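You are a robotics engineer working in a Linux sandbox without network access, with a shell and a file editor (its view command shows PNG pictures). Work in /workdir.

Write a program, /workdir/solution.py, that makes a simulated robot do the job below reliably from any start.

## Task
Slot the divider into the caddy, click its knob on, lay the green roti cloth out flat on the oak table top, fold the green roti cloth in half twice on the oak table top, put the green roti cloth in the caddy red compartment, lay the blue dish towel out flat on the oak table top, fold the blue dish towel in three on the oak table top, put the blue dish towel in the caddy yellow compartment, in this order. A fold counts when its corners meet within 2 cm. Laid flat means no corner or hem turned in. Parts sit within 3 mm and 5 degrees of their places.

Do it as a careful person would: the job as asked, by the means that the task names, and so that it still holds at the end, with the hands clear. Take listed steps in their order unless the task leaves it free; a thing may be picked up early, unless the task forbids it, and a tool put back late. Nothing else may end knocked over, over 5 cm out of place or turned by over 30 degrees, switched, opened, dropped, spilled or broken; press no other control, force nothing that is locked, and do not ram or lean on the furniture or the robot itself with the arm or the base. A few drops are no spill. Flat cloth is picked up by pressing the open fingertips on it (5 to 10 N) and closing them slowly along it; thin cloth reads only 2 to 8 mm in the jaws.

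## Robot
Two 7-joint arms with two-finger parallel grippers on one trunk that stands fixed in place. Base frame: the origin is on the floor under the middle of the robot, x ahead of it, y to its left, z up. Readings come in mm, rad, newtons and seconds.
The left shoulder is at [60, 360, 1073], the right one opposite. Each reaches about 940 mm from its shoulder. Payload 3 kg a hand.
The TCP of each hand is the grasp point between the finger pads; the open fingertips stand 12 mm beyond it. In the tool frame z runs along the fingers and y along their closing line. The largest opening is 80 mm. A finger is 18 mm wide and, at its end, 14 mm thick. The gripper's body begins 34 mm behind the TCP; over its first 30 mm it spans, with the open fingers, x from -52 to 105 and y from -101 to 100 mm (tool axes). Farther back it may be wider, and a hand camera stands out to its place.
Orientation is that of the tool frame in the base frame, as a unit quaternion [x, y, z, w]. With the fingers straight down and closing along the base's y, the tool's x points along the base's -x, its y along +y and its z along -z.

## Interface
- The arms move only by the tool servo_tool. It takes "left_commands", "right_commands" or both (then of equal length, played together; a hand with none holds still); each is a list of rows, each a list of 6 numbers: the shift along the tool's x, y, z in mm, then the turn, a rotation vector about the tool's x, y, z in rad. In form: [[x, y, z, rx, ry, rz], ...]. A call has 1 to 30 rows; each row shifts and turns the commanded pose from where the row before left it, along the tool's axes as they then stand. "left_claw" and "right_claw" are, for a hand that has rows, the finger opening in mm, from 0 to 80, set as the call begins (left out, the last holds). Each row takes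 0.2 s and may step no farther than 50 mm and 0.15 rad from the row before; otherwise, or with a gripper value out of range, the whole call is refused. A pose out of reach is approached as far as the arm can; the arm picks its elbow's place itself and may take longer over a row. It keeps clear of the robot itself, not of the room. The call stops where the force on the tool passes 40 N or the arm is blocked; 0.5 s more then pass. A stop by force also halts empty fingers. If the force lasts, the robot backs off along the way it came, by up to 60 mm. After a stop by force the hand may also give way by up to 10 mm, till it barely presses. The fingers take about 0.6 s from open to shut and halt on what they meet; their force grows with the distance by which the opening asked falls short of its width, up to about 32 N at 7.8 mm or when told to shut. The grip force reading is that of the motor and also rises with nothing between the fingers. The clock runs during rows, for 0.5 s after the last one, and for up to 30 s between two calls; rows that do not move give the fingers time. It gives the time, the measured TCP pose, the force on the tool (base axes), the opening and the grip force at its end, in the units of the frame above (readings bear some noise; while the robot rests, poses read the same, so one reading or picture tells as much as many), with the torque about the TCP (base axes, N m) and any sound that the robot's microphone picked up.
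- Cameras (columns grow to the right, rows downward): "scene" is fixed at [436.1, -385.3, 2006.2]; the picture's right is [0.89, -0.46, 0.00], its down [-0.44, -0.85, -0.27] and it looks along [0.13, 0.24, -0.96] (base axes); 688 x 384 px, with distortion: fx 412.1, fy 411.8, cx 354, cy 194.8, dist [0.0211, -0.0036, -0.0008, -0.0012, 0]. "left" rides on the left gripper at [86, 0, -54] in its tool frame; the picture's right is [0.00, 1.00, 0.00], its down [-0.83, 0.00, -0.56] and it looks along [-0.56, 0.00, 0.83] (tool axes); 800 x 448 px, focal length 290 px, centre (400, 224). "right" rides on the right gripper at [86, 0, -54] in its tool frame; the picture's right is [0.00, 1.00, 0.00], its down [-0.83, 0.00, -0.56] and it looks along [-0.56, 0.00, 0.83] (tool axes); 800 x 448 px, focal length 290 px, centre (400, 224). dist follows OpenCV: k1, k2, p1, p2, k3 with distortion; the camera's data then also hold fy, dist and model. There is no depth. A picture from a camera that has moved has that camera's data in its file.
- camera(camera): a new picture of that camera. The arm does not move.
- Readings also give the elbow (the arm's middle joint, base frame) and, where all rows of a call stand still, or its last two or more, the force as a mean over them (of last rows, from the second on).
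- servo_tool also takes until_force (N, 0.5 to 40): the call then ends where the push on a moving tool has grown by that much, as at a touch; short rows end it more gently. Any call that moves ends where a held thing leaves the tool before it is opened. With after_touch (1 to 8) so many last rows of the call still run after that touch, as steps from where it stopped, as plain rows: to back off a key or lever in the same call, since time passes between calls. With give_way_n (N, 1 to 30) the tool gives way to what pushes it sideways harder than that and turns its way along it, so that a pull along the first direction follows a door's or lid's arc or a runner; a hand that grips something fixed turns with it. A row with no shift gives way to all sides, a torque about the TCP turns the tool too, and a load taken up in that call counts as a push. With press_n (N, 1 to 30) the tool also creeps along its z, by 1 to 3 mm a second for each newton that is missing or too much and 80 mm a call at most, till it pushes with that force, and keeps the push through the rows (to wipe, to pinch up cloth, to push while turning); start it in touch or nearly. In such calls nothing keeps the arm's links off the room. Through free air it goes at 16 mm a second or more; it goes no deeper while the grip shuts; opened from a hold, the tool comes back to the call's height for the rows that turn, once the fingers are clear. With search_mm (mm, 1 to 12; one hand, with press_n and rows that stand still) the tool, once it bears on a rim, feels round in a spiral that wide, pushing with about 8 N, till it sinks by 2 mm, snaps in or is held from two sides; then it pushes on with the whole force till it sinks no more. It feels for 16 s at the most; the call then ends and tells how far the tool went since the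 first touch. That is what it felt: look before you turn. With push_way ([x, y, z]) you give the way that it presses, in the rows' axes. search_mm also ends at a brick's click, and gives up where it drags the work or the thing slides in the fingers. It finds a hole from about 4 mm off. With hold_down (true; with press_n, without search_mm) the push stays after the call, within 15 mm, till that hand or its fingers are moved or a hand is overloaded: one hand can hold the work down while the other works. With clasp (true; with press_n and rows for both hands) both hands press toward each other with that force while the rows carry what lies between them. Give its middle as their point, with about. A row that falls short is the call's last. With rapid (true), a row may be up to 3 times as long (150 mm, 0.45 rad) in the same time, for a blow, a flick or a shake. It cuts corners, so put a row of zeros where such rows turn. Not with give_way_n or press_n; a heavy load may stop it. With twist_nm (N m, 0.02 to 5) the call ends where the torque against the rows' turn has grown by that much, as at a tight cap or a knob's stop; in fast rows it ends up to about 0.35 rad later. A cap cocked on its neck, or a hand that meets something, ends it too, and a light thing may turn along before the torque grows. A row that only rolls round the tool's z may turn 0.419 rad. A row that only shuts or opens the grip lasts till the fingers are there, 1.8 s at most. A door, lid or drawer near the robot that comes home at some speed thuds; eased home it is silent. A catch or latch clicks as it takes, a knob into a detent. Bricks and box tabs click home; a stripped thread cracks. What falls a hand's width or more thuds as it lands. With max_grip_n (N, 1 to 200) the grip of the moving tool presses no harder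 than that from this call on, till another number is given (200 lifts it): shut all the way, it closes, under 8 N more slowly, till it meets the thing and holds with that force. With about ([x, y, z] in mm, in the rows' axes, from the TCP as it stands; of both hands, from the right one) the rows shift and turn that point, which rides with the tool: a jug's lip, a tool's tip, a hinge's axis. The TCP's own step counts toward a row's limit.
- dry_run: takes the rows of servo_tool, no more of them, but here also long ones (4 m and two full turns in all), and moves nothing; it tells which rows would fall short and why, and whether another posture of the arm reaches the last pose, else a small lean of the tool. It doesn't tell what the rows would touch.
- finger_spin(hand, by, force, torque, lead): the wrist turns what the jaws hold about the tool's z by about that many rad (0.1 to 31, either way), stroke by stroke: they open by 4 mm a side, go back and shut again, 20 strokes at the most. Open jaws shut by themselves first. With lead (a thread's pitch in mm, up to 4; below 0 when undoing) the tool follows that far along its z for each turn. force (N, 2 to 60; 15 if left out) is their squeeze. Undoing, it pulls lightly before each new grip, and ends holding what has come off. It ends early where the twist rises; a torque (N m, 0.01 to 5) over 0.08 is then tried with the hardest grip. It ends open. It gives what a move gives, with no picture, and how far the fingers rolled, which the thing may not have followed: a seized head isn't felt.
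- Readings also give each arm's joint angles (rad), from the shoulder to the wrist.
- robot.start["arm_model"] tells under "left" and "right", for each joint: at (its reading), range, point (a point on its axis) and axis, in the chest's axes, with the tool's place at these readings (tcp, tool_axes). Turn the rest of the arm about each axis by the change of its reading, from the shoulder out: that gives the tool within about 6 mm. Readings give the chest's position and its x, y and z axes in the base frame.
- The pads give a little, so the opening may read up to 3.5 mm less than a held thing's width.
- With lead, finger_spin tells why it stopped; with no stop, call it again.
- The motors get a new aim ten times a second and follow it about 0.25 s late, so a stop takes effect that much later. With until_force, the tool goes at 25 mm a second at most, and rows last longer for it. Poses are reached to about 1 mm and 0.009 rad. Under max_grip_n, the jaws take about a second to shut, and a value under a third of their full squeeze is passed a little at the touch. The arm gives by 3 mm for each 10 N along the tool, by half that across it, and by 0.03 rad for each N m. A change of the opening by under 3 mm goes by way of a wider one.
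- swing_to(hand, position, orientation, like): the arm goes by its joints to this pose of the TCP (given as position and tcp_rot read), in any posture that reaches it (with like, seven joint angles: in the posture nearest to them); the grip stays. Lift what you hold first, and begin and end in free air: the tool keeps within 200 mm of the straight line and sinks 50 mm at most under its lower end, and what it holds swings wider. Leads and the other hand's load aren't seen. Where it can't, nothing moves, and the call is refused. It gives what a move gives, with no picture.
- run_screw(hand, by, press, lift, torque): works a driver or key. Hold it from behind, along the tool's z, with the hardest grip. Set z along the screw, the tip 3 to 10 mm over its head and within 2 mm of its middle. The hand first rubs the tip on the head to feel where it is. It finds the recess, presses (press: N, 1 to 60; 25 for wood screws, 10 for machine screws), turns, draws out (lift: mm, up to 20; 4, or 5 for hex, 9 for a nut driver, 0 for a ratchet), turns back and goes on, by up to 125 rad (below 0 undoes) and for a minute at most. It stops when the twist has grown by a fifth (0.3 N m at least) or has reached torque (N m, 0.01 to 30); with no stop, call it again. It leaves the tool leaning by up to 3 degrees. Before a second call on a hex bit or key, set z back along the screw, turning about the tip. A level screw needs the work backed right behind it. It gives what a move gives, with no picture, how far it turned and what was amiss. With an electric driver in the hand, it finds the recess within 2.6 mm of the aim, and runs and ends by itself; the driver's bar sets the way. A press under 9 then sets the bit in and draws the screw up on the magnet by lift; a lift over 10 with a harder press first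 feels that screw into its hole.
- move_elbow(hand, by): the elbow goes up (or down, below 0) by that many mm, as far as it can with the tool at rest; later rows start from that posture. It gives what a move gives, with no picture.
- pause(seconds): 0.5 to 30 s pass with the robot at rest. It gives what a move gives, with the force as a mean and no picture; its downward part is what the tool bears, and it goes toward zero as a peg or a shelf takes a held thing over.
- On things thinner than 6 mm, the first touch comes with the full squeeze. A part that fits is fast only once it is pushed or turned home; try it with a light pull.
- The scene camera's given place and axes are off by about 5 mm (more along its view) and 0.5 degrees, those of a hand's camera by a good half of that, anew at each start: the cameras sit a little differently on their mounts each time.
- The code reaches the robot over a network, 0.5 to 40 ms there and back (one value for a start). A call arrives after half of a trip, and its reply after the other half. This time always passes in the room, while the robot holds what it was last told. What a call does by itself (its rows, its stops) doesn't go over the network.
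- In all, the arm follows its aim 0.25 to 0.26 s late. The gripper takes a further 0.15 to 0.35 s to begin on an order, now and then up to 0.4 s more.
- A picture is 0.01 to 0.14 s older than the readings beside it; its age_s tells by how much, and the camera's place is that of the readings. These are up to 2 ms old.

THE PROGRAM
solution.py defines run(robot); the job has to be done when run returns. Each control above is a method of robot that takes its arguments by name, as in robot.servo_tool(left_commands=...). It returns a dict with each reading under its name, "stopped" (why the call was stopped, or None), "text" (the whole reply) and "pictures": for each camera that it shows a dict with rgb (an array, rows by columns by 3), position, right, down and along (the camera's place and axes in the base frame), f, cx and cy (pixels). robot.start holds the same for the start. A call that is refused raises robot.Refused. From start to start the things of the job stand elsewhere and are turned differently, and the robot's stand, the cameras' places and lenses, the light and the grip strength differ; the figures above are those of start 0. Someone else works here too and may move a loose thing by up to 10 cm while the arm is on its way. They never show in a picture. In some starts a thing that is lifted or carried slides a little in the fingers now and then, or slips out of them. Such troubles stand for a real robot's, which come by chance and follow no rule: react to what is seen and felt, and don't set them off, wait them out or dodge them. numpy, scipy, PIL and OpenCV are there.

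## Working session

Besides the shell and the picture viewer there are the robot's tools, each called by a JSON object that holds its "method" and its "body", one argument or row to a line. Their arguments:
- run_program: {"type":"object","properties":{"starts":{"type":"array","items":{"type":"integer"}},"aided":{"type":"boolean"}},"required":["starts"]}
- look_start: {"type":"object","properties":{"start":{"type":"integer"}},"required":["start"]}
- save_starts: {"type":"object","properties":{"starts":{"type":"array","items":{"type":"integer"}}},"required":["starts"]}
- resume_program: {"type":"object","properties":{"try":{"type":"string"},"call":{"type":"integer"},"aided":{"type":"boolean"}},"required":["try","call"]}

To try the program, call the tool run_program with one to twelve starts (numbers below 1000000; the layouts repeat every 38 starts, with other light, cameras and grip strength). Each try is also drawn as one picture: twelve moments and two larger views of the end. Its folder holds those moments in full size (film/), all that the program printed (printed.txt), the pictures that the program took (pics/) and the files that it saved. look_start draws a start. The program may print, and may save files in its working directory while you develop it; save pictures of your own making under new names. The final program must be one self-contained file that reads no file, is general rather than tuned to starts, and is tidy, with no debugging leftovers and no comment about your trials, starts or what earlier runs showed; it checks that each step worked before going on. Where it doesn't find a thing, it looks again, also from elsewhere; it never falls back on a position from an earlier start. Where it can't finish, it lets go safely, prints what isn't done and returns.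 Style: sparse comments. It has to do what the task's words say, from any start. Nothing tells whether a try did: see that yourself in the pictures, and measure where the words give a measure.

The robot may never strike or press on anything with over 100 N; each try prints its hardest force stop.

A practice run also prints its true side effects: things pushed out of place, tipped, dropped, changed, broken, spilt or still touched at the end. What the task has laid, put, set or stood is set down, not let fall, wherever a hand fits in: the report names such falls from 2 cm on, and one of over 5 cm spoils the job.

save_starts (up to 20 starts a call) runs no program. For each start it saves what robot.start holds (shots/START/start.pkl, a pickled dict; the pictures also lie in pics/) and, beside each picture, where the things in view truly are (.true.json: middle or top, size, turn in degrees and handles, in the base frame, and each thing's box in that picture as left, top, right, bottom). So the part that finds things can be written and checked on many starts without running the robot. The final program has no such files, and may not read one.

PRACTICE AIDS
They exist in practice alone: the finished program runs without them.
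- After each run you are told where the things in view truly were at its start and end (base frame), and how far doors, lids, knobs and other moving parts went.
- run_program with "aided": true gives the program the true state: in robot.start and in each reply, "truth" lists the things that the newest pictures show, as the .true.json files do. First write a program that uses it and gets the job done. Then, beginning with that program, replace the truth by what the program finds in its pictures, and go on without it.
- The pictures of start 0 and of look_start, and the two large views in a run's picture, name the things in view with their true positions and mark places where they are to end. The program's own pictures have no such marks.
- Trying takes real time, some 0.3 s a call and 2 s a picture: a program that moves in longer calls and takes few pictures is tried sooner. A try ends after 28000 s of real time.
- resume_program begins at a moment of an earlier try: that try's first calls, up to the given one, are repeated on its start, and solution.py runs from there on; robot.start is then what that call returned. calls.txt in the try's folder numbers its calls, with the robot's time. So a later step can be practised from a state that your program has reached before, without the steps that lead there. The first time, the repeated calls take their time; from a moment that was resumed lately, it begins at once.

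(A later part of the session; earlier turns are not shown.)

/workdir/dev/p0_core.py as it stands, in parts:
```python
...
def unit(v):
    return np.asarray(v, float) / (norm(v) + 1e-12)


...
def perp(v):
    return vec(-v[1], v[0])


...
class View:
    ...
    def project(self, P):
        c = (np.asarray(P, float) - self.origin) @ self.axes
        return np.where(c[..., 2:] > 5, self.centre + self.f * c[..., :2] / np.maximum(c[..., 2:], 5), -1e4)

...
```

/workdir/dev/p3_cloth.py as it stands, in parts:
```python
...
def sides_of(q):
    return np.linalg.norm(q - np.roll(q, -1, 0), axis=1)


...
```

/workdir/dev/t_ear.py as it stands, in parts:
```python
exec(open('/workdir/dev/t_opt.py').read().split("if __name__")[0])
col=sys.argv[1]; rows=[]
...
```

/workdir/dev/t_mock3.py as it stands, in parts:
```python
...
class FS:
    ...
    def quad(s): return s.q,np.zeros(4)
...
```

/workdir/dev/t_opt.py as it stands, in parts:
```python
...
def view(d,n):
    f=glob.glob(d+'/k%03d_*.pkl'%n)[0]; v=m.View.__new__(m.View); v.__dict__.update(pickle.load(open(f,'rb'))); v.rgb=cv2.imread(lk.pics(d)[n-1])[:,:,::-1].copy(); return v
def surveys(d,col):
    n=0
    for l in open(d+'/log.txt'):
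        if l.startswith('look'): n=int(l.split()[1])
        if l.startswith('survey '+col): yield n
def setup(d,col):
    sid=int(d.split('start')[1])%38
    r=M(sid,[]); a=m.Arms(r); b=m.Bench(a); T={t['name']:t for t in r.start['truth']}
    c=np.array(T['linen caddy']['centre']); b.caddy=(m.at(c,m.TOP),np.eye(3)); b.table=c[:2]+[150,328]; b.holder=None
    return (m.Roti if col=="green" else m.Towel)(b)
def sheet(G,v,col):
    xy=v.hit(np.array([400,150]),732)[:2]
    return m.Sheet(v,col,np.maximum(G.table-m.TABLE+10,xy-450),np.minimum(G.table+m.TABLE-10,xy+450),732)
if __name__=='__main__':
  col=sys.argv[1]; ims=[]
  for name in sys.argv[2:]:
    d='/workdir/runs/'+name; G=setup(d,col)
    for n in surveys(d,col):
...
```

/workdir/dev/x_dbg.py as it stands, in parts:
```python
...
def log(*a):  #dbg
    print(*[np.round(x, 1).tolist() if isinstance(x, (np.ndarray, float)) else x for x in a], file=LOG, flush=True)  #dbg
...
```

View /workdir/view/a.png

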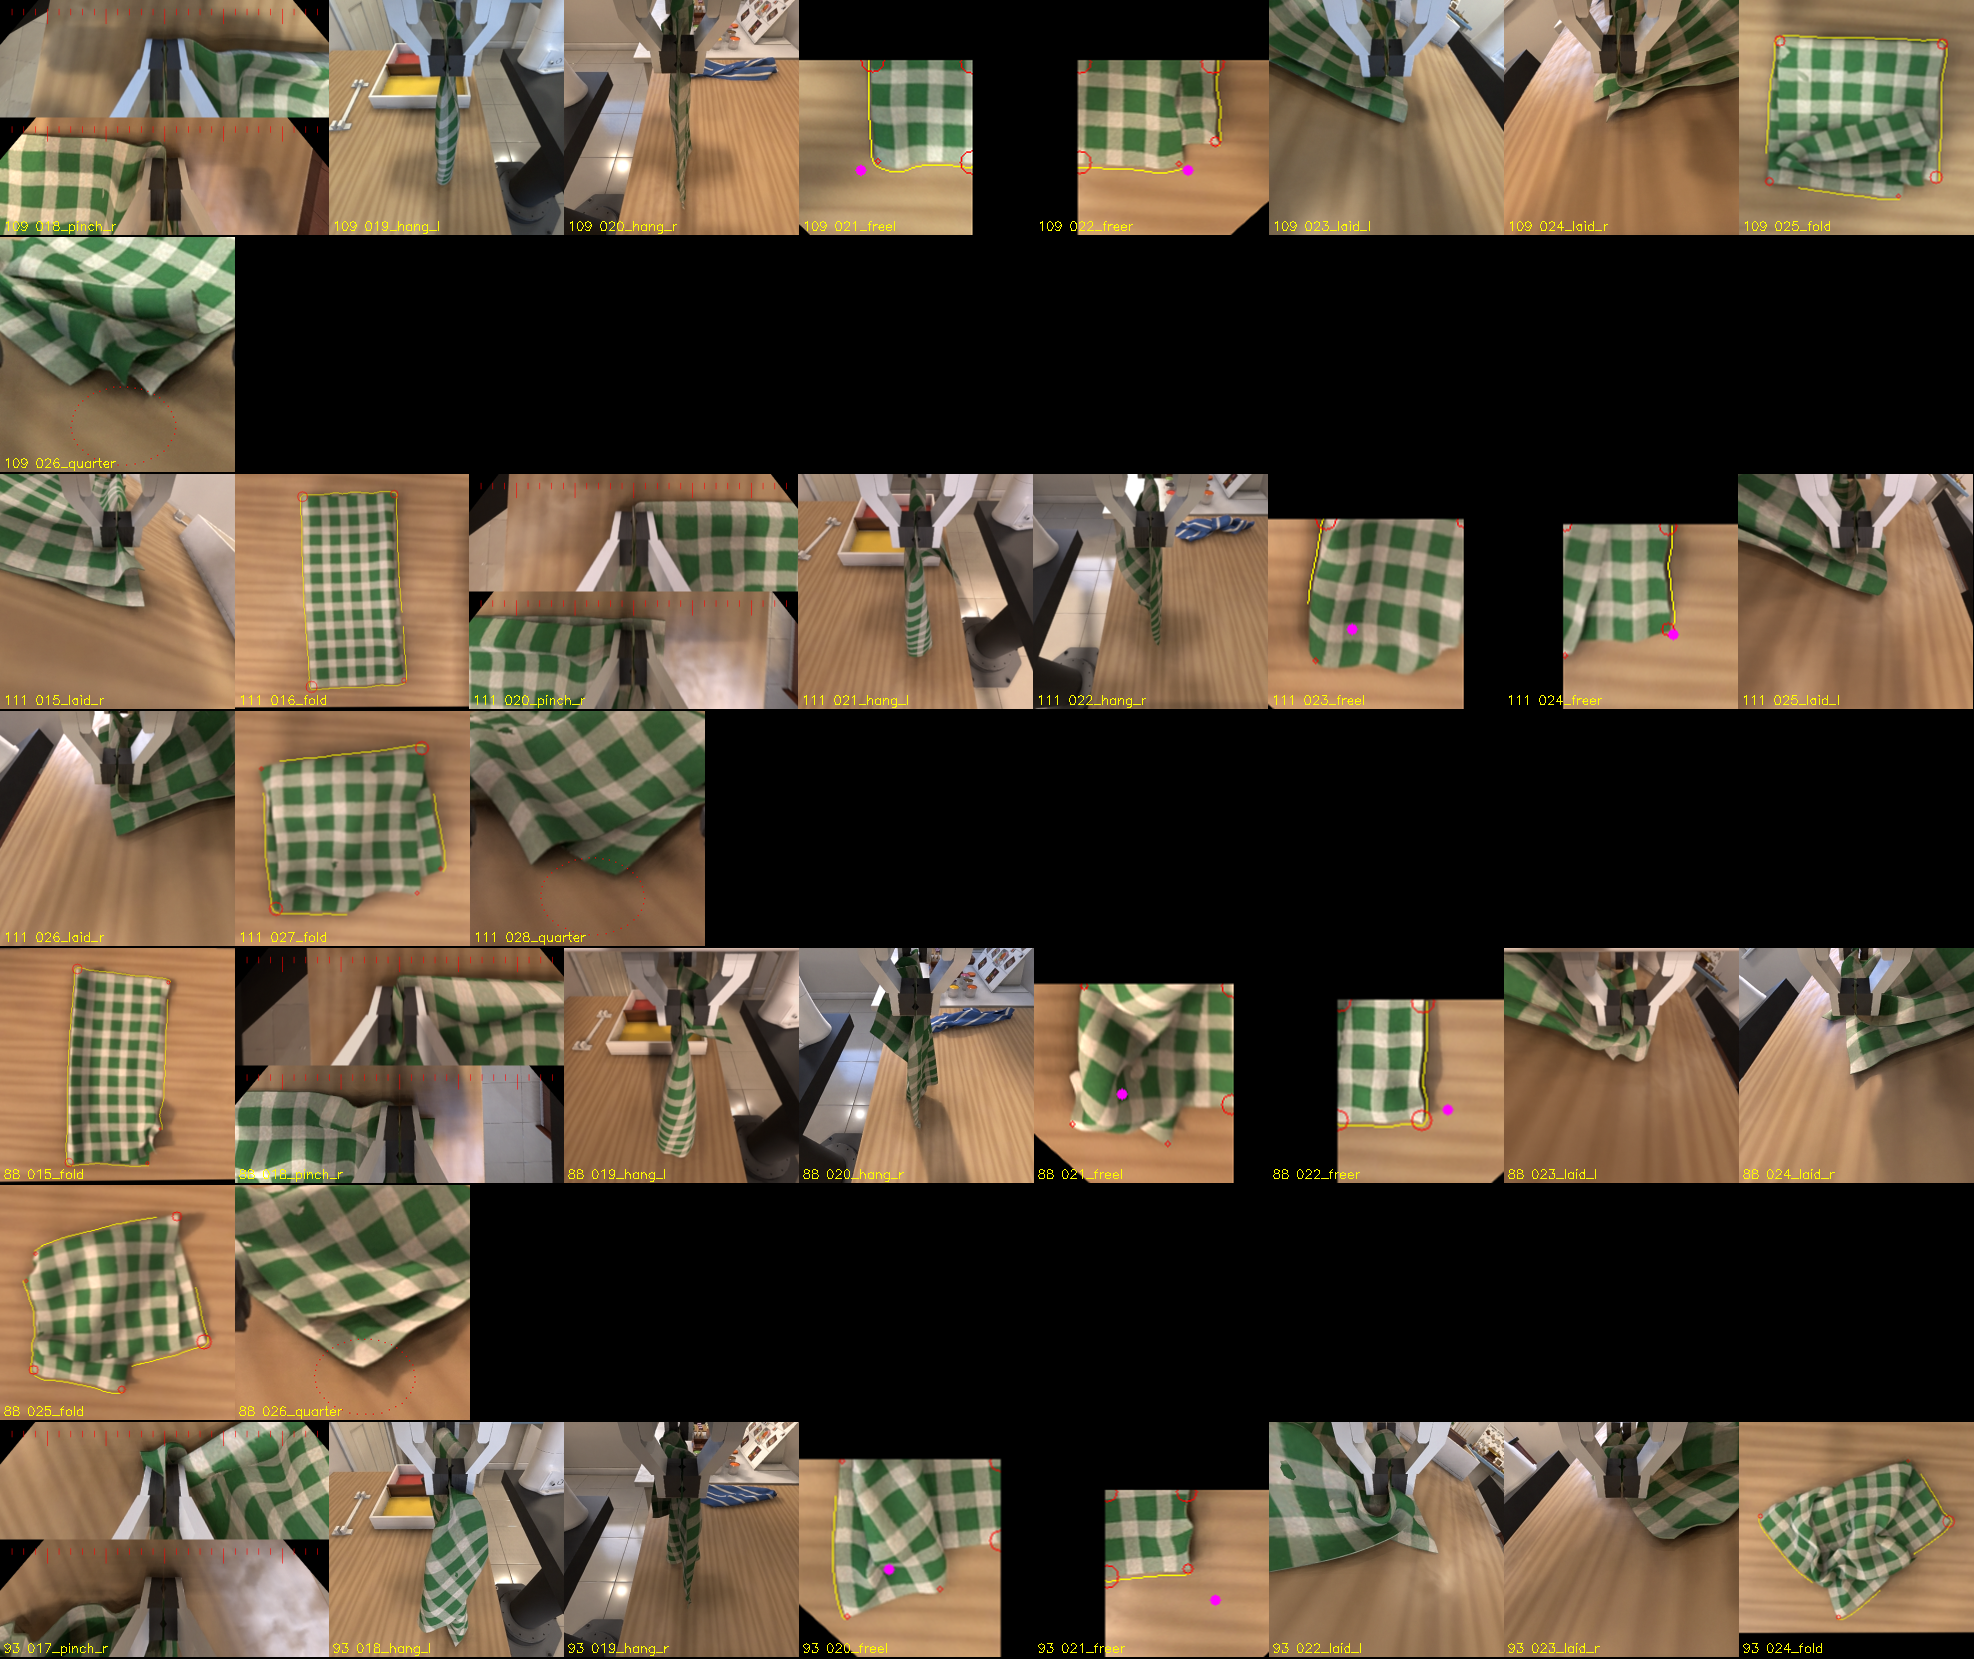

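```bash
cd /workdir; ls runs/040_start156/j* runs/040_start170/j* | tr '\n' ' '; python - <<'E'
import cv2,numpy as np
fs=['040_start171/j006_jaws_l','040_start156/j007_jaws_l','040_start156/j013_jaws_r','040_start170/j011_jaws_l']
import glob
fs+= [f[5:-4] for f in sorted(glob.glob('runs/040_start170/j*'))[5:7]]
ims=[]
for f in fs:
    im=cv2.imread('runs/'+f+'.png')
    if im is None: print('no',f); continue
    im=cv2.resize(im[40:200,55:165],None,fx=3,fy=3,interpolation=cv2.INTER_CUBIC); cv2.putText(im,f[9:],(3,470),0,0.5,(0,255,255),1); ims.append(im)
cv2.imwrite('view/a.png',np.hstack(ims))
E
```

```text
runs/040_start156/j007_jaws_l.png runs/040_start156/j008_jaws_r.png runs/040_start156/j012_jaws_l.png runs/040_start156/j013_jaws_r.png runs/040_start156/j015_jaws_l.png runs/040_start156/j016_jaws_r.png runs/040_start156/j021_jaws_r.png runs/040_start156/j031_jaws_l.png runs/040_start156/j032_jaws_r.png runs/040_start170/j007_jaws_l.png runs/040_start170/j008_jaws_r.png runs/040_start170/j012_jaws_l.png runs/040_start170/j013_jaws_r.png runs/040_start170/j015_jaws_l.png runs/040_start170/j016_jaws_r.png runs/040_start170/j018_jaws_l.png runs/040_start170/j019_jaws_r.png runs/040_start170/j024_jaws_r.png runs/040_start170/j037_jaws_l.png runs/040_start170/j038_jaws_r.png no 040_start170/j011_jaws_l[ WARN:0@0.044] global loadsave.cpp:275 findDecoder imread_('runs/040_start170/j011_jaws_l.png'): can't open/read file: check file path/integrity
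```

View /workdir/view/a.png

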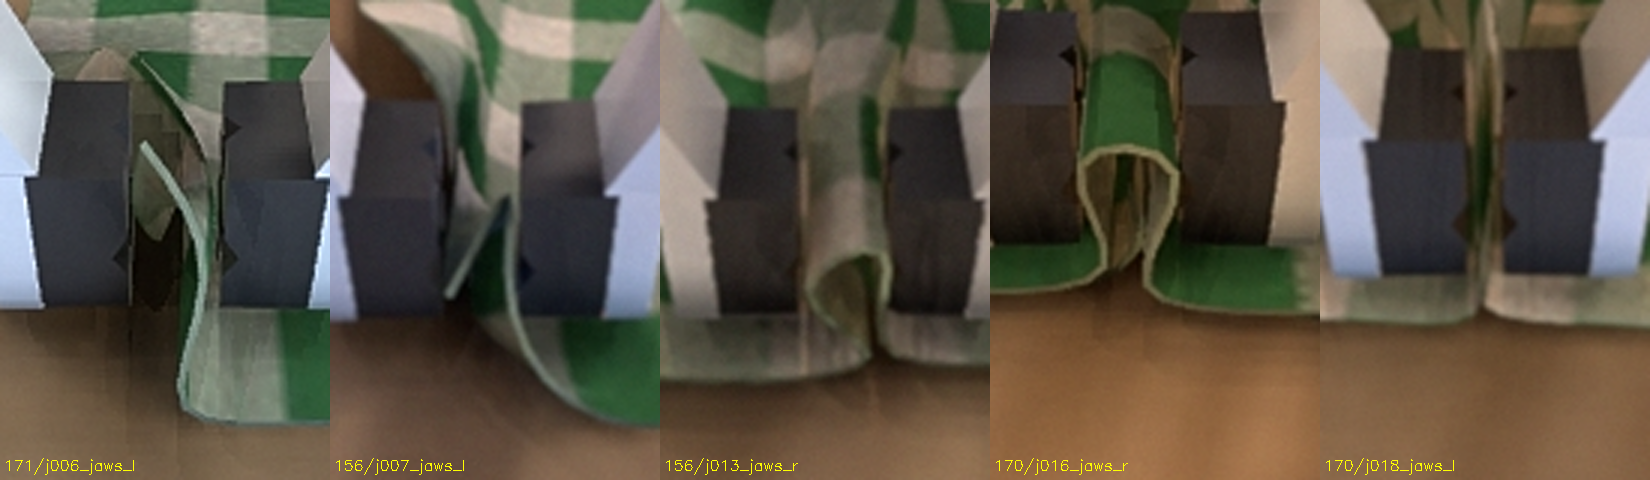

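```bash
cd /workdir; for d in runs/039_start*; do echo "$d: $(grep -h '^widths' $d/log.txt | awk '$2>=50' | sed 's/widths //' | tr '\n' ';')"; done; for d in runs/039_start*; do echo "$d: $(cat $d/printed.txt | cut -c1-330 | head -1 | sed 's/.*hem |//')"; done; grep -n "opening\|lift(" dev/old_p4_v039.py | head -20
```

```text
runs/039_start114: 56 [3.4, 1.5];76 [3.1, 3.3];60 [3.1];50 [2.7, 2.9];70 [8.7];
runs/039_start117: 76 [3.2, 3.1];60 [3.1];50 [2.7, 3.3];70 [6.6];
runs/039_start121: 76 [7.9, 3.3];60 [3.8];50 [2.5, 0.0];
runs/039_start128: 76 [2.9, 3.8];60 [6.3];50 [2.4, 4.0];70 [13.4];
runs/039_start130: 76 [3.1, 10.4];60 [2.4];
runs/039_start135: 76 [2.1, 4.7];60 [3.9];56 [3.1, 2.6];
runs/039_start140: 76 [7.8, 3.3];60 [3.3];50 [3.0, 3.1];70 [6.0];
runs/039_start143: 76 [2.8, 7.1];60 [2.6];50 [2.3, 2.8];70 [7.4];
runs/039_start114:  82 d6 s7 w 1.6 2.1 (7 11 L290 o-36,-20 s-21) (7 11 L292 o-37,-20 s-21) (7 11 L292 o-35,-18 s-20) (7 11 L291 o-34,-18 s-18) (7 10 L291 o-32,-19 s-17) [ 298 146 281 148 d9 ] w 3.1 3.3
runs/039_start117:  81 d11 s18 hem relax | 81 d18 s5 hem relax | 83 d8 s4 w 2.2 2.4 (12 3 L271 o-22,-23 s-6) (12 5 L270 o-20,-20 s-7) (15 5 L272 o-23,-19 s-8) (14 5 L272 o-22,-18 s-8) (10 4 L274 o-24,-21 s-9) [ 294 144 295 146 d5 ] w 3.2 3.1 [ 178 158 140 145 d
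runs/039_start121:  83 d5 s6 w 2.0 2.6 (5 8 L288 o-4,-2 s6) (4 9 L287 o-4,0 s4) (5 8 L286 o-8,0 s5) (4 8 L286 o-1,1 s9) [ 303 147 297 135 d7 ] w 7.9 3.3 [ 147 178 157 151 d26 ] BAD s
runs/039_start128:  84 d4 s9 w 2.0 1.9 (5 9 L297 o-31,-18 s-15) (5 9 L297 o-36,-16 s-16) (5 9 L297 o-31,-16 s-15) (5 9 L298 o-35,-18 s-17) (5 9 L297 o-34,-16 s-17) [ 293 150 295 142 d4 ] w 2.9 3.8 [ 150 149 148 150 d4 ] relax stow 120 0.4 r -1 1 3 [6.3] [ 146 146 142 150 
runs/039_start130:  84 d6 s6 w 2.1 2.0 (5 4 L292 o-4,6 s-16) [ 296 144 293 147 d4 ] w 3.1 10.4 [ 161 165 145 146 d20 ] BAD relax stow 120 0.4 r -1 1 3 [2.4] [ 158 150 148 143 d11 ] t382
runs/039_start135:  83 d5 s6 w 2.0 1.9 (7 7 L291 o1,-7 s-1) (7 5 L291 o1,-5 s-1) (7 5 L291 o0,-7 s0) [ 289 144 297 142 d11 ] w 2.1 4.7 [ 148 160 152 156 d5 ] relax stow 120 0.4 r -1 1 3 [3.9] [ 144 155 143 155 d8 ] t389
runs/039_start140:  82 d7 s12 hem relax | 83 d5 s7 w 2.2 2.5 (6 4 L289 o-19,-15 s0) (4 3 L289 o-13,-12 s1) [ 299 147 295 140 d4 ] w 7.8 3.3 [ 155 166 146 148 d19 ] BAD stow 120 0.4 r -1 1 3 [3.3] [ 155 149 156 144 d17 ] REDO it would not lie neatly t370
runs/039_start143:  84 d4 s5 w 2.4 2.3 (5 9 L289 o-14,3 s-12) (5 9 L290 o-16,5 s-11) (5 10 L289 o-17,3 s-12) (4 9 L289 o-15,0 s-10) [ 310 137 283 133 d9 ] BAD w 2.8 7.1 [ 156 156 146 138 d17 ] stow 120 0.4 r -1 1 3 [2.6] [ 142 143 141 147 d14 ] REDO it would not lie neatly t
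7:    def lift(self, plans, opening):
20:                    if not self.pinch({h: (p[:2], R) for h, (p, R) in grips.items()}, opening):
54:        a, size, bearing, inset, opening = self.arms, SIZE[self.colour][0], 0.2, 14, 40
55:        out, tab = perp(way(bearing)), inset + opening / 2
71:        stops, span, splay = self.lift(plans, opening)
96:        opening = 76
97:        hang, end = (SIZE[self.colour][0] - opening) / 2, vec(max(480, self.edge + 75), self.border + 70)
100:        stops, span, splay = self.lift([(crease(q, int(sides_of(q)[1] > sides_of(q)[0]), 0.5, 15), route)], opening)
120:        stops, span, splay = self.lift([(crease(q, side, 2 / 3, 18), arc)], 50)
138:    def stowing(self, q, side, inset, opening, h, sense, facing, back, tilt):
143:        g, hang = p + inset * inward, PACKET[self.colour][1] - inset - opening / 2
147:        end = min(HALF[0] - WALL - 14 - inset - opening / 2, 90)
154:        finish = [(end - 20, 46, tilt / 2), (end, 30, tilt)] if tilt else [(end - 10, 52, 0), (end + 18, 40, 0), (end, 10, 0), (end + opening / 2, 10, 0)]
160:        inset, opening = (20, 60) if self.colour == 'green' else (46, 70)
164:            grip, carry, down = self.stowing(q, side, inset, opening, h, sense, facing, back, tilt)
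180:        if not self.pinch({h: (grip[0][:2], grip[1])}, opening):
193:            a.play(a.route([a.shifted([h], down[-1][0] - down[-2][0])], 12), claw=opening, press_n=5)
```

```bash
cd /workdir; ls runs | sed 's/_start.*//' | uniq -c | tr '\n' ' '; for r in 012 013 014 015 016 018 036 037; do for d in runs/${r}_start*; do echo "$d: $(cat $d/printed.txt | tr '\n' ' ' | cut -c1-260)"; done; done 2>/dev/null | grep -v ": $" | grep -E "w |width|\[[0-9]" | head -40
```

```text
      1 002       1 004       1 005       4 006       8 007      12 008       1 009      12 010      12 011      12 012       6 013      12 014       4 015       8 016       8 017       8 018       8 019       1 020       1 021       1 022       1 023       1 024       1 025       1 026       1 027       1 028       1 029       1 030       1 031       1 032       1 033       1 034       7 035       1 036       9 037       8 038       8 039       8 040       1 041       1 042 runs/012_start0: one one | 31 skew -1 289 328 R3 | 56 hem +1 191 201 R2 | 81 280 281 288 285 d6 slide | 83 286 287 289 290 d2  spin -1.4 50f [2.3, 2.3] half 261 146 256 144 d2 50f [10.6, 4.2] quarter 144 141 164 172 d9 80f [4.8] omega0 128 143 124 169 d24 80f [5.5] omega1 141 
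runs/012_start20: | 24 one | 39 skew -1 280 328 R3 | 59 hem +1 215 230 R1 | 89 354 254 349 249 d18 slide | 88 348 252 349 253 d17 hem +1 206 214 R1 | 94 347 252 392 260 d15 slide | 94 340 252 396 264 d15 hem -1 294 309 R1 | 97 252 381 253 382 d5  no grips real 628 
runs/012_start21: | 24 one | 56 hem -1 130 139 R1 | 53 pair TROUBLE a pose was out of reach | 45 hem TROUBLE a pose was out of reach | 43 hem -1 220 242 R3 | 84 344 257 308 262 d15 slide | 85 344 259 309 261 d15 skew -1 324 357 R1 | 51 hem +1 221 241 R2 | 85 254 373 261 301 d21
runs/012_start22: | 24 one EMPTY | 27 one | 43 skew +1 379 439 R3 | 43 hem -1 170 182 R1 | 77 399 167 365 252 d32 hem EMPTY | 81 402 170 377 270 d29 hem -1 340 363 R2 | 100 254 388 262 386 d5  no grips real 616 
runs/012_start3: one one | 29 skew -1 192 234 R3 | 64 hem +1 191 208 R0 | 85 295 290 292 288 d7  spin 0 40s [2.0, 2.2] half 252 148 279 151 d5 40s [3.3, 1.5] quarter 172 134 166 222 d30 60s [7.3] omega1 192 138 128 205 d36 60s [3.6] omega0 132 170 155 142 d30 real 957 
runs/012_start30: one one | 37 hem +1 172 185 R0 | 67 278 225 274 261 d5 hem TROUBLE a pose was out of reach | 58 skew +1 236 279 R0 | 51 hem -1 209 219 R3 | 76 283 287 284 254 d6 slide | 79 290 293 285 255 d7 hem +1 241 257 R1 | 84 285 289 290 291 d5  spin -1.4 50f [2.4, 2.7] 
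runs/012_start36: | 22 one | 40 skew +1 312 359 R1 | 48 pair -1 318 349 R0 | 97 248 387 255 379 d4  no grips real 488 
runs/012_start4: one one | 34 skew +1 225 222 R2 | 35 skew +1 228 255 R3 | 35 pair -1 193 235 R3 | 53 hem +1 172 190 R2 | 79 294 251 289 297 d19 slide | 81 294 259 289 303 d18 hem -1 232 248 R3 | 84 285 291 284 296 d7  spin -1.4 60f [2.6, 3.4] half 260 143 262 152 d4 onehand 6
runs/012_start8: one one | 34 skew +1 193 222 R2 | 63 skew -1 261 281 R1 | 63 hem +1 232 249 R0 | 83 290 293 283 291 d24 slide | 85 290 292 292 295 d22 hem -1 207 214 R3 | 79 280 294 264 289 d20 slide | 80 278 295 269 290 d17 hem +1 251 262 R0 | 77 261 296 260 293 d19 slide | 
runs/013_start0: [580.   0.] 125 XX...XXX X......X s......s [580.   0.] 175 X.....XX X......s s......s [580.   0.] 220 .......X s......s s......s [580.   0.] 255 ........ s......s s......s 
runs/013_start1: [580. 130.] 125 XX....sX X.....XX ......ss [580. 130.] 175 X.....sX ......ss ......ss [580. 130.] 220 ......sX ......ss ......ss [580. 130.] 255 ......ss ......ss ......ss 
runs/013_start2: [580. 260.] 125 X....XsX .....sss X....sss [580. 260.] 175 XX...sss .....sss .....sss [580. 260.] 220 X....sss .....sss .....sss [580. 260.] 255 .....sss .....sss .....sss 
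runs/014_start15: | 27 one | 40 hem +1 251 261 | 78 272 312 216 329 d17 hem -1 281 296 | 97 256 391 261 359 d16 hem +1 335 350 | 100 255 384 258 389 d5  [2.8, 2.9] thirds 266 132 259 135 d4 EMPTY [2.4, 2.4] EMPTY [2.7, 2.8] move50_4_1 263 129 264 130 d4 EMPTY [2.4, 2.8] EMPTY [
runs/014_start2: one one | 30 skew -1 275 301 | 53 hem +1 228 244 | 75 262 291 253 286 d3 hem -1 243 260 | 85 291 292 287 291 d7  [10.1, 10.3] half 296 143 300 148 d11 EMPTY [3.8, 2.7] EMPTY [8.8, 2.7]  | 42 hem -1 246 258 | 45 hem +1 240 255 | 49 pair -1 229 253 | 84 288 286 
runs/014_start20: | 24 one | 40 skew +1 277 309 | 62 hem -1 319 339 | 93 253 382 248 361 d11 hem +1 332 349 | 96 255 378 246 384 d5  [2.5, 2.9] thirds 260 137 257 130 d9 [4.2, 8.0] move60_4_1 259 128 258 131 d7 EMPTY [2.5, 2.5] EMPTY [2.2, 2.1] move50_4_-1 261 130 255 130 d4 EM
runs/014_start22: | 24 one EMPTY [0.1] | 26 one | 41 hem +1 152 163 | 10 one | 62 hem +1 223 236 | 76 hem -1 279 355 | 100 256 387 258 387 d5  [2.6, 2.8] thirds 265 131 262 125 d6 EMPTY [2.5, 2.6] EMPTY [3.3, 2.8] move50_0_1 268 120 257 136 d7 EMPTY [3.3, 2.9] [3.9, 3.8] move60
runs/014_start3: one one | 35 hem +1 164 175 | 83 284 279 291 294 d5 hem -1 243 256 | 84 288 286 288 298 d5  [4.0, 2.4] half 293 139 300 150 d10 [11.3, 10.0] quarter 154 143 157 177 d6  | 24 hem -1 117 131 | 24 one | 29 pair -1 234 255 | 42 hem +1 185 194 | 84 290 292 282 293 
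runs/014_start30: one one | 25 hem +1 166 178 | 56 hem -1 199 212 | 82 286 285 286 287 d5  [2.6, 2.7] half 285 146 300 143 d9 [3.3, 3.6] quarter 145 148 150 173 d13 4.4 C 145 157 161 172 d21  | 23 one | 31 hem -1 127 144 | 34 hem +1 180 193 | 34 hem +1 187 203 | 35 pair +1 199 
runs/014_start36: | 22 one | 54 skew -1 344 372 | 60 hem +1 302 353 | 97 257 382 249 382 d5  [3.6, 3.0] thirds 260 145 257 133 d7 EMPTY [2.7, 2.1] EMPTY [2.4, 2.2] move44_4_1 259 136 258 127 d10 EMPTY [2.7, 2.8] EMPTY [2.6, 3.3] move60_4_1 261 127 259 127 d6 [3.0, 3.5] move50_0
runs/014_start4: one one | 38 skew +1 229 275 | 76 291 250 263 305 d16 hem -1 246 257 | 84 279 283 298 295 d7 hem TROUBLE a pose was out of reach | 50 hem +1 238 254 | 84 282 291 289 296 d7  [11.2, 2.4] half 296 144 297 150 d11 EMPTY [8.7, 2.3] EMPTY [3.0, 2.5]  | 43 hem -1 24
runs/014_start5: one one | 26 hem -1 134 145 | 44 pair EMPTY [0.0, 1.9] | 47 hem -1 135 192 | 45 pair +1 213 222 | 80 288 277 284 297 d25 hem -1 203 226 | 41 skew -1 217 230 | 42 pair +1 234 251 | 83 284 287 293 288 d7  [2.3, 2.2] half 298 136 287 150 d5 EMPTY [11.0, 2.8] [10.
runs/014_start6: one one | 29 skew -1 286 365 | 52 hem +1 239 250 | 82 287 289 284 286 d3  [2.6, 10.5] half 289 144 292 147 d4 [11.6, 3.2] quarter 145 144 150 169 d11 EMPTY [2.2] EMPTY [2.1] K 145 146 170 167 d31  | 23 one | 28 skew -1 271 295 | 59 hem +1 213 226 | 82 282 290 
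runs/014_start8: one one | 26 skew TROUBLE stopped in row 18 (left hand): the force on the tool passed its limit at 40 N (the readings are from after the stop); the commanded pose is now the measured one | 25 skew -1 248 309 | 46 hem +1 246 261 | 83 286 294 280 287 d4 hem -1 2
runs/015_start38: caddy [ 530.7 -377.6  728.9] 1.00 [676. -26.] AGAIN RETRY RETRY RETRY AGAIN TROUBLE a pose was out of reach real 294 
runs/015_start41: caddy [ 579.8 -377.9  729.3] 0.97 [722. -24.] RETRY RETRY RETRY AGAIN AGAIN TROUBLE a pose was out of reach real 256 
runs/015_start44: caddy [ 529.9 -377.6  728.5] 0.98 [674. -22.] RETRY AGAIN RETRY RETRY RETRY RETRY RETRY RETRY AGAIN AGAIN AGAIN TROUBLE it would not go in real 461 
runs/015_start57: caddy [ 530.1 -377.9  728.6] 0.96 [672. -20.] RETRY AGAIN AGAIN RETRY RETRY RETRY RETRY RETRY AGAIN AGAIN TROUBLE it would not go in real 614 
runs/016_start42: caddy [ 480.3 -327.6  730.6] 0.93 [632.   4.] TROUBLE it is not standing anywhere in sight real 39 
runs/016_start47: caddy [ 579.7 -278.7  730.5] 0.99 [728.  50.] divider 41.6 knob 62.6 real 162 
runs/016_start48: caddy [ 479.6 -327.4  730.4] 0.90 [630.   4.] divider 42.9 knob 66.2 real 171 
runs/016_start56: caddy [ 529.3 -277.9  729.3] 0.99 [676.  52.] divider 40.9 knob 66.3 real 167 
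runs/016_start60: caddy [ 529.6 -378.   730.7] 0.99 [678. -48.] divider 42.9 AGAIN TROUBLE it is not standing anywhere in sight real 207 
runs/016_start64: caddy [ 482.5 -376.9  728.8] 0.58 [578. -48.] RETRY TROUBLE the caddy has moved real 105 
runs/016_start67: caddy [ 630.4 -327.8  727.7] 0.99 [780.   2.] TROUBLE stopped in row 1 (right hand): the force on the tool passed its limit at 40 N (the readings are from after the stop); the commanded pose is now the measured one real 38 
runs/016_start69: caddy [ 529.7 -328.7  728.9] 0.98 [678.   2.] divider 44.7 AGAIN TROUBLE it is not standing anywhere in sight real 188 
runs/018_start11: rigid 71 onel onel | 28 MISS hem | 29 hem | 35 skew | 36 hem | 75 286 268 261 277 d5 hem | 82 282 292 282 291 d12 hem | 84 287 294 289 291 d5 [2.3, 2.4] half 294 146 298 138 d5 [3.2, 3.1] quarter 142 150 171 144 d17 [2.6] stowed 134 148 150 149 d19 TROUBLE sto
runs/018_start18: RETRY RETRY RETRY RETRY RETRY RETRY AGAIN TROUBLE it is not standing anywhere in sight onel onel onel onel | 42 skew | 49 hem | 83 281 293 290 290 d10 hem | 82 287 280 281 296 d7 hem | 76 256 281 271 294 d5 hem | 76 283 274 290 254 d6 hem | 81 279 277 289 291 
runs/018_start26: rigid 67 onel onel | 35 hem | 63 hem | 83 290 285 283 290 d9 hem | 81 279 286 278 291 d7 hem | 82 277 289 281 294 d8 hem | 83 284 289 287 288 d7 [2.1, 2.0] half 286 143 295 145 d6 [2.3, 2.8] quarter 146 149 157 150 d13 [2.7] stowed 140 125 151 147 d11 TROUBLE 
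runs/018_start28: rigid 74 onel onel | 28 hem | 36 hem | 34 skew | 34 onel | 32 skew | 33 hem | 73 298 288 245 247 d12 hem | 82 283 293 276 291 d6 hem | 81 279 291 278 292 d7 hem | 85 289 292 289 292 d7 [3.2, 4.9] half 293 159 311 138 d14 [3.3, 2.8] quarter 152 143 159 174 d18 
runs/018_start29: TROUBLE the caddy is lost from sight onel onel | 39 skew | 35 hem | 31 onel | 42 skew | 54 hem | 82 286 291 283 287 d4 [1.9, 1.9] half 282 148 294 138 d5 [3.0, 2.2] quarter 143 149 173 152 d22 [3.3] stowed 153 144 152 159 d16 344 | 39 onel | 35 skew | 58 skew 
```

```bash
cd /workdir; python - <<'E'
import glob,re
for r in ('012','014','018','036'):
  for d in sorted(glob.glob(f'runs/{r}_start*')):
    try: L=open(d+'/log.txt').read().split('\n')
    except: continue
    out=[]; o=None
    for l in L:
        w=re.findall(r"\], ([\d.]+), array",l) or re.findall(r"\], ([\d.]+)\)",l)
        if l.startswith('press') : o=w
        if l.startswith('pinch') and o and float(o[0])>46 and abs(float(o[0])-float(o[1]))<2: out.append('%d:%s'%(round(float(o[0])),'/'.join(w)))
    if out: print(d[5:],*out)
E
ls runs/018_start11 | head -80 | tr '\n' ' ' | cut -c1-300; cat runs/036_start*/printed.txt | cut -c1-700
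```

```text
014_start0 50:2.3/1.9
014_start15 50:2.8/2.9 50:2.4/2.4 58:2.7/2.8 50:2.4/2.8 58:2.7/3.1 50:2.5/5.7 58:4.1/2.8 50:3.3/2.7 50:3.7/4.2 49:0.1/5.4 58:1.3/3.0 50:1.8/2.6 58:1.7/2.6
014_start2 50:10.1/10.3 56:3.8/2.7 64:8.8/2.7 50:2.0/2.2 56:10.5/2.7 64:10.2/5.5
014_start20 50:2.5/2.9 60:4.2/8.0 50:2.5/2.5 58:2.2/2.1 59:2.7/3.6 68:8.8/4.0 50:3.0/2.9 60:4.3/2.9 68:10.4/2.3 50:2.4/2.9 58:2.2/2.8 60:3.2/7.6
014_start22 49:2.6/2.8 50:2.5/2.6 58:3.3/2.8 60:3.3/2.9 68:3.9/3.8 52:2.4/1.6
014_start3 50:4.0/2.4 56:11.3/10.0 50:2.1/2.0 56:4.7/2.1 64:5.2/2.5
014_start30 50:2.6/2.7 56:3.3/3.6 50:11.6/2.1 56:1.8/9.6 64:2.1/9.1
014_start36 50:3.6/3.0 52:2.4/2.2 60:2.7/2.8 69:2.6/3.3 50:3.0/3.5
014_start4 50:11.2/2.4 56:8.7/2.3 64:3.0/2.5 50:2.1/2.0 56:1.9/2.6 63:2.6/2.4
014_start5 50:2.3/2.2 56:11.0/2.8 64:10.3/3.0
014_start6 50:2.6/10.5 56:11.6/3.2 50:2.3/2.2
014_start8 50:2.6/2.4 56:4.2/3.1 50:2.3/2.4 56:3.0/3.4
018_start11 48:1.8/2.8 50:2.3/2.4 76:3.2/3.1 60:60.1/2.6 50:3.0/2.8 60:59.8/3.6
018_start18 48:2.4/2.5 48:2.5/2.4
018_start26 50:2.1/2.0 76:2.3/2.8 60:59.6/2.7 50:2.9/3.1 60:3.8/3.3
018_start28 50:3.2/4.9 76:3.3/2.8 60:59.9/3.4 50:2.5/2.9 60:3.5/4.0
018_start29 50:1.9/1.9 76:3.0/2.2 60:59.5/3.3 50:3.2/2.6 60:60.2/3.9
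018_start3 50:2.2/2.1 76:2.6/2.6 60:60.0/4.3 50:2.8/3.0 60:60.1/5.8
018_start4 50:2.4/1.9
018_start9 50:2.1/2.3 76:3.4/2.8 60:60.0/4.9 50:2.1/2.6 60:60.1/9.2 65:65.0/11.2 70:70.0/6.6
036_start31 77:2.2/11.7 76:2.8/4.0 77:7.4/3.1 76:3.2/2.6 60:59.7/5.0
c012_near.pkl c012_near.png calls.txt film film.png k001_right.pkl k002_left.pkl k003_left.pkl k004_right.pkl k005_left.pkl k006_right.pkl k007_right.pkl k008_right.pkl k009_left.pkl k010_left.pkl k011_left.pkl k012_right.pkl k013_right.pkl k014_left.pkl k015_right.pkl k016_left.pkl k017_left.pkl k0
PAD=0; G.last=vec(585,155); G.put_away(False) => | 84 d7 w 2.2 11.7 [ 291 151 296 131 d9 ] w 2.8 4.0 [ 142 150 181 156 d31 ] REDO the corners do not meet t305
| 23 onel | 21 onel | 35 skew | 47 hem | 82 d14 hem | 83 d14 hem | 82 d10 hem | 83 d11 hem | 82 d12 hem | 83 d13 hem | 82 d10 w 7.4 3.1 [ 289 144 304 133 d16 ] w 3.2 2.6 [ 150 150 149 154 d12 ] stow 120 0.4 r 1 1 1 [5.0] [ 152 150 142 142 d10 ] t740
calls 235 real 2199
```

```bash
cd /workdir; cat > dev/t_half.py <<'E'
exec(open('/workdir/dev/t_opt.py').read().split("if __name__")[0])
ims=[]
for name in sys.argv[1:]:
    d='/workdir/runs/'+name; G=setup(d,'green'); prev=0
    for n in surveys(d,'green') if 0 else range(1,len(glob.glob(d+'/k*.pkl'))+1):
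        v=view(d,n)
        if abs(v.origin[2]-1100)>12: continue
        try: s=sheet(G,v,'green')
        except Exception: continue
        if not 36000<s.area<48000 or n==prev+3: continue
        q,dents=s.quad(); L=m.sides_of(q)
        if L.max()<270 or dents.max()>25: continue
        prev=n; u=m.unit(q[1]+q[2]-q[0]-q[3]); c=q.mean(0)
        X,Y=np.meshgrid(np.arange(95,-95,-0.8),np.arange(165,-165,-0.8))
        P=c+Y[...,None]*u+X[...,None]*m.perp(u)
        im=cv2.remap(v.rgb,v.project(np.dstack([P,np.full_like(X,733)])).astype(np.float32),None,cv2.INTER_CUBIC)[:,:,::-1]
        im=np.clip(im*(225/np.percentile(im,99)),0,255).astype(np.uint8); cv2.putText(im,'%s %d'%(name[-3:],n),(3,405),0,0.45,(0,255,255),1); ims.append(im); break
ims+=[ims[0]*0]*(-len(ims)%7)
cv2.imwrite('/workdir/view/a.png',np.vstack([np.hstack(ims[k:k+7]) for k in range(0,len(ims),7)]))
E
python dev/t_half.py $(cd runs; ls -d 039* 040*)
```

```text
(no output)
```

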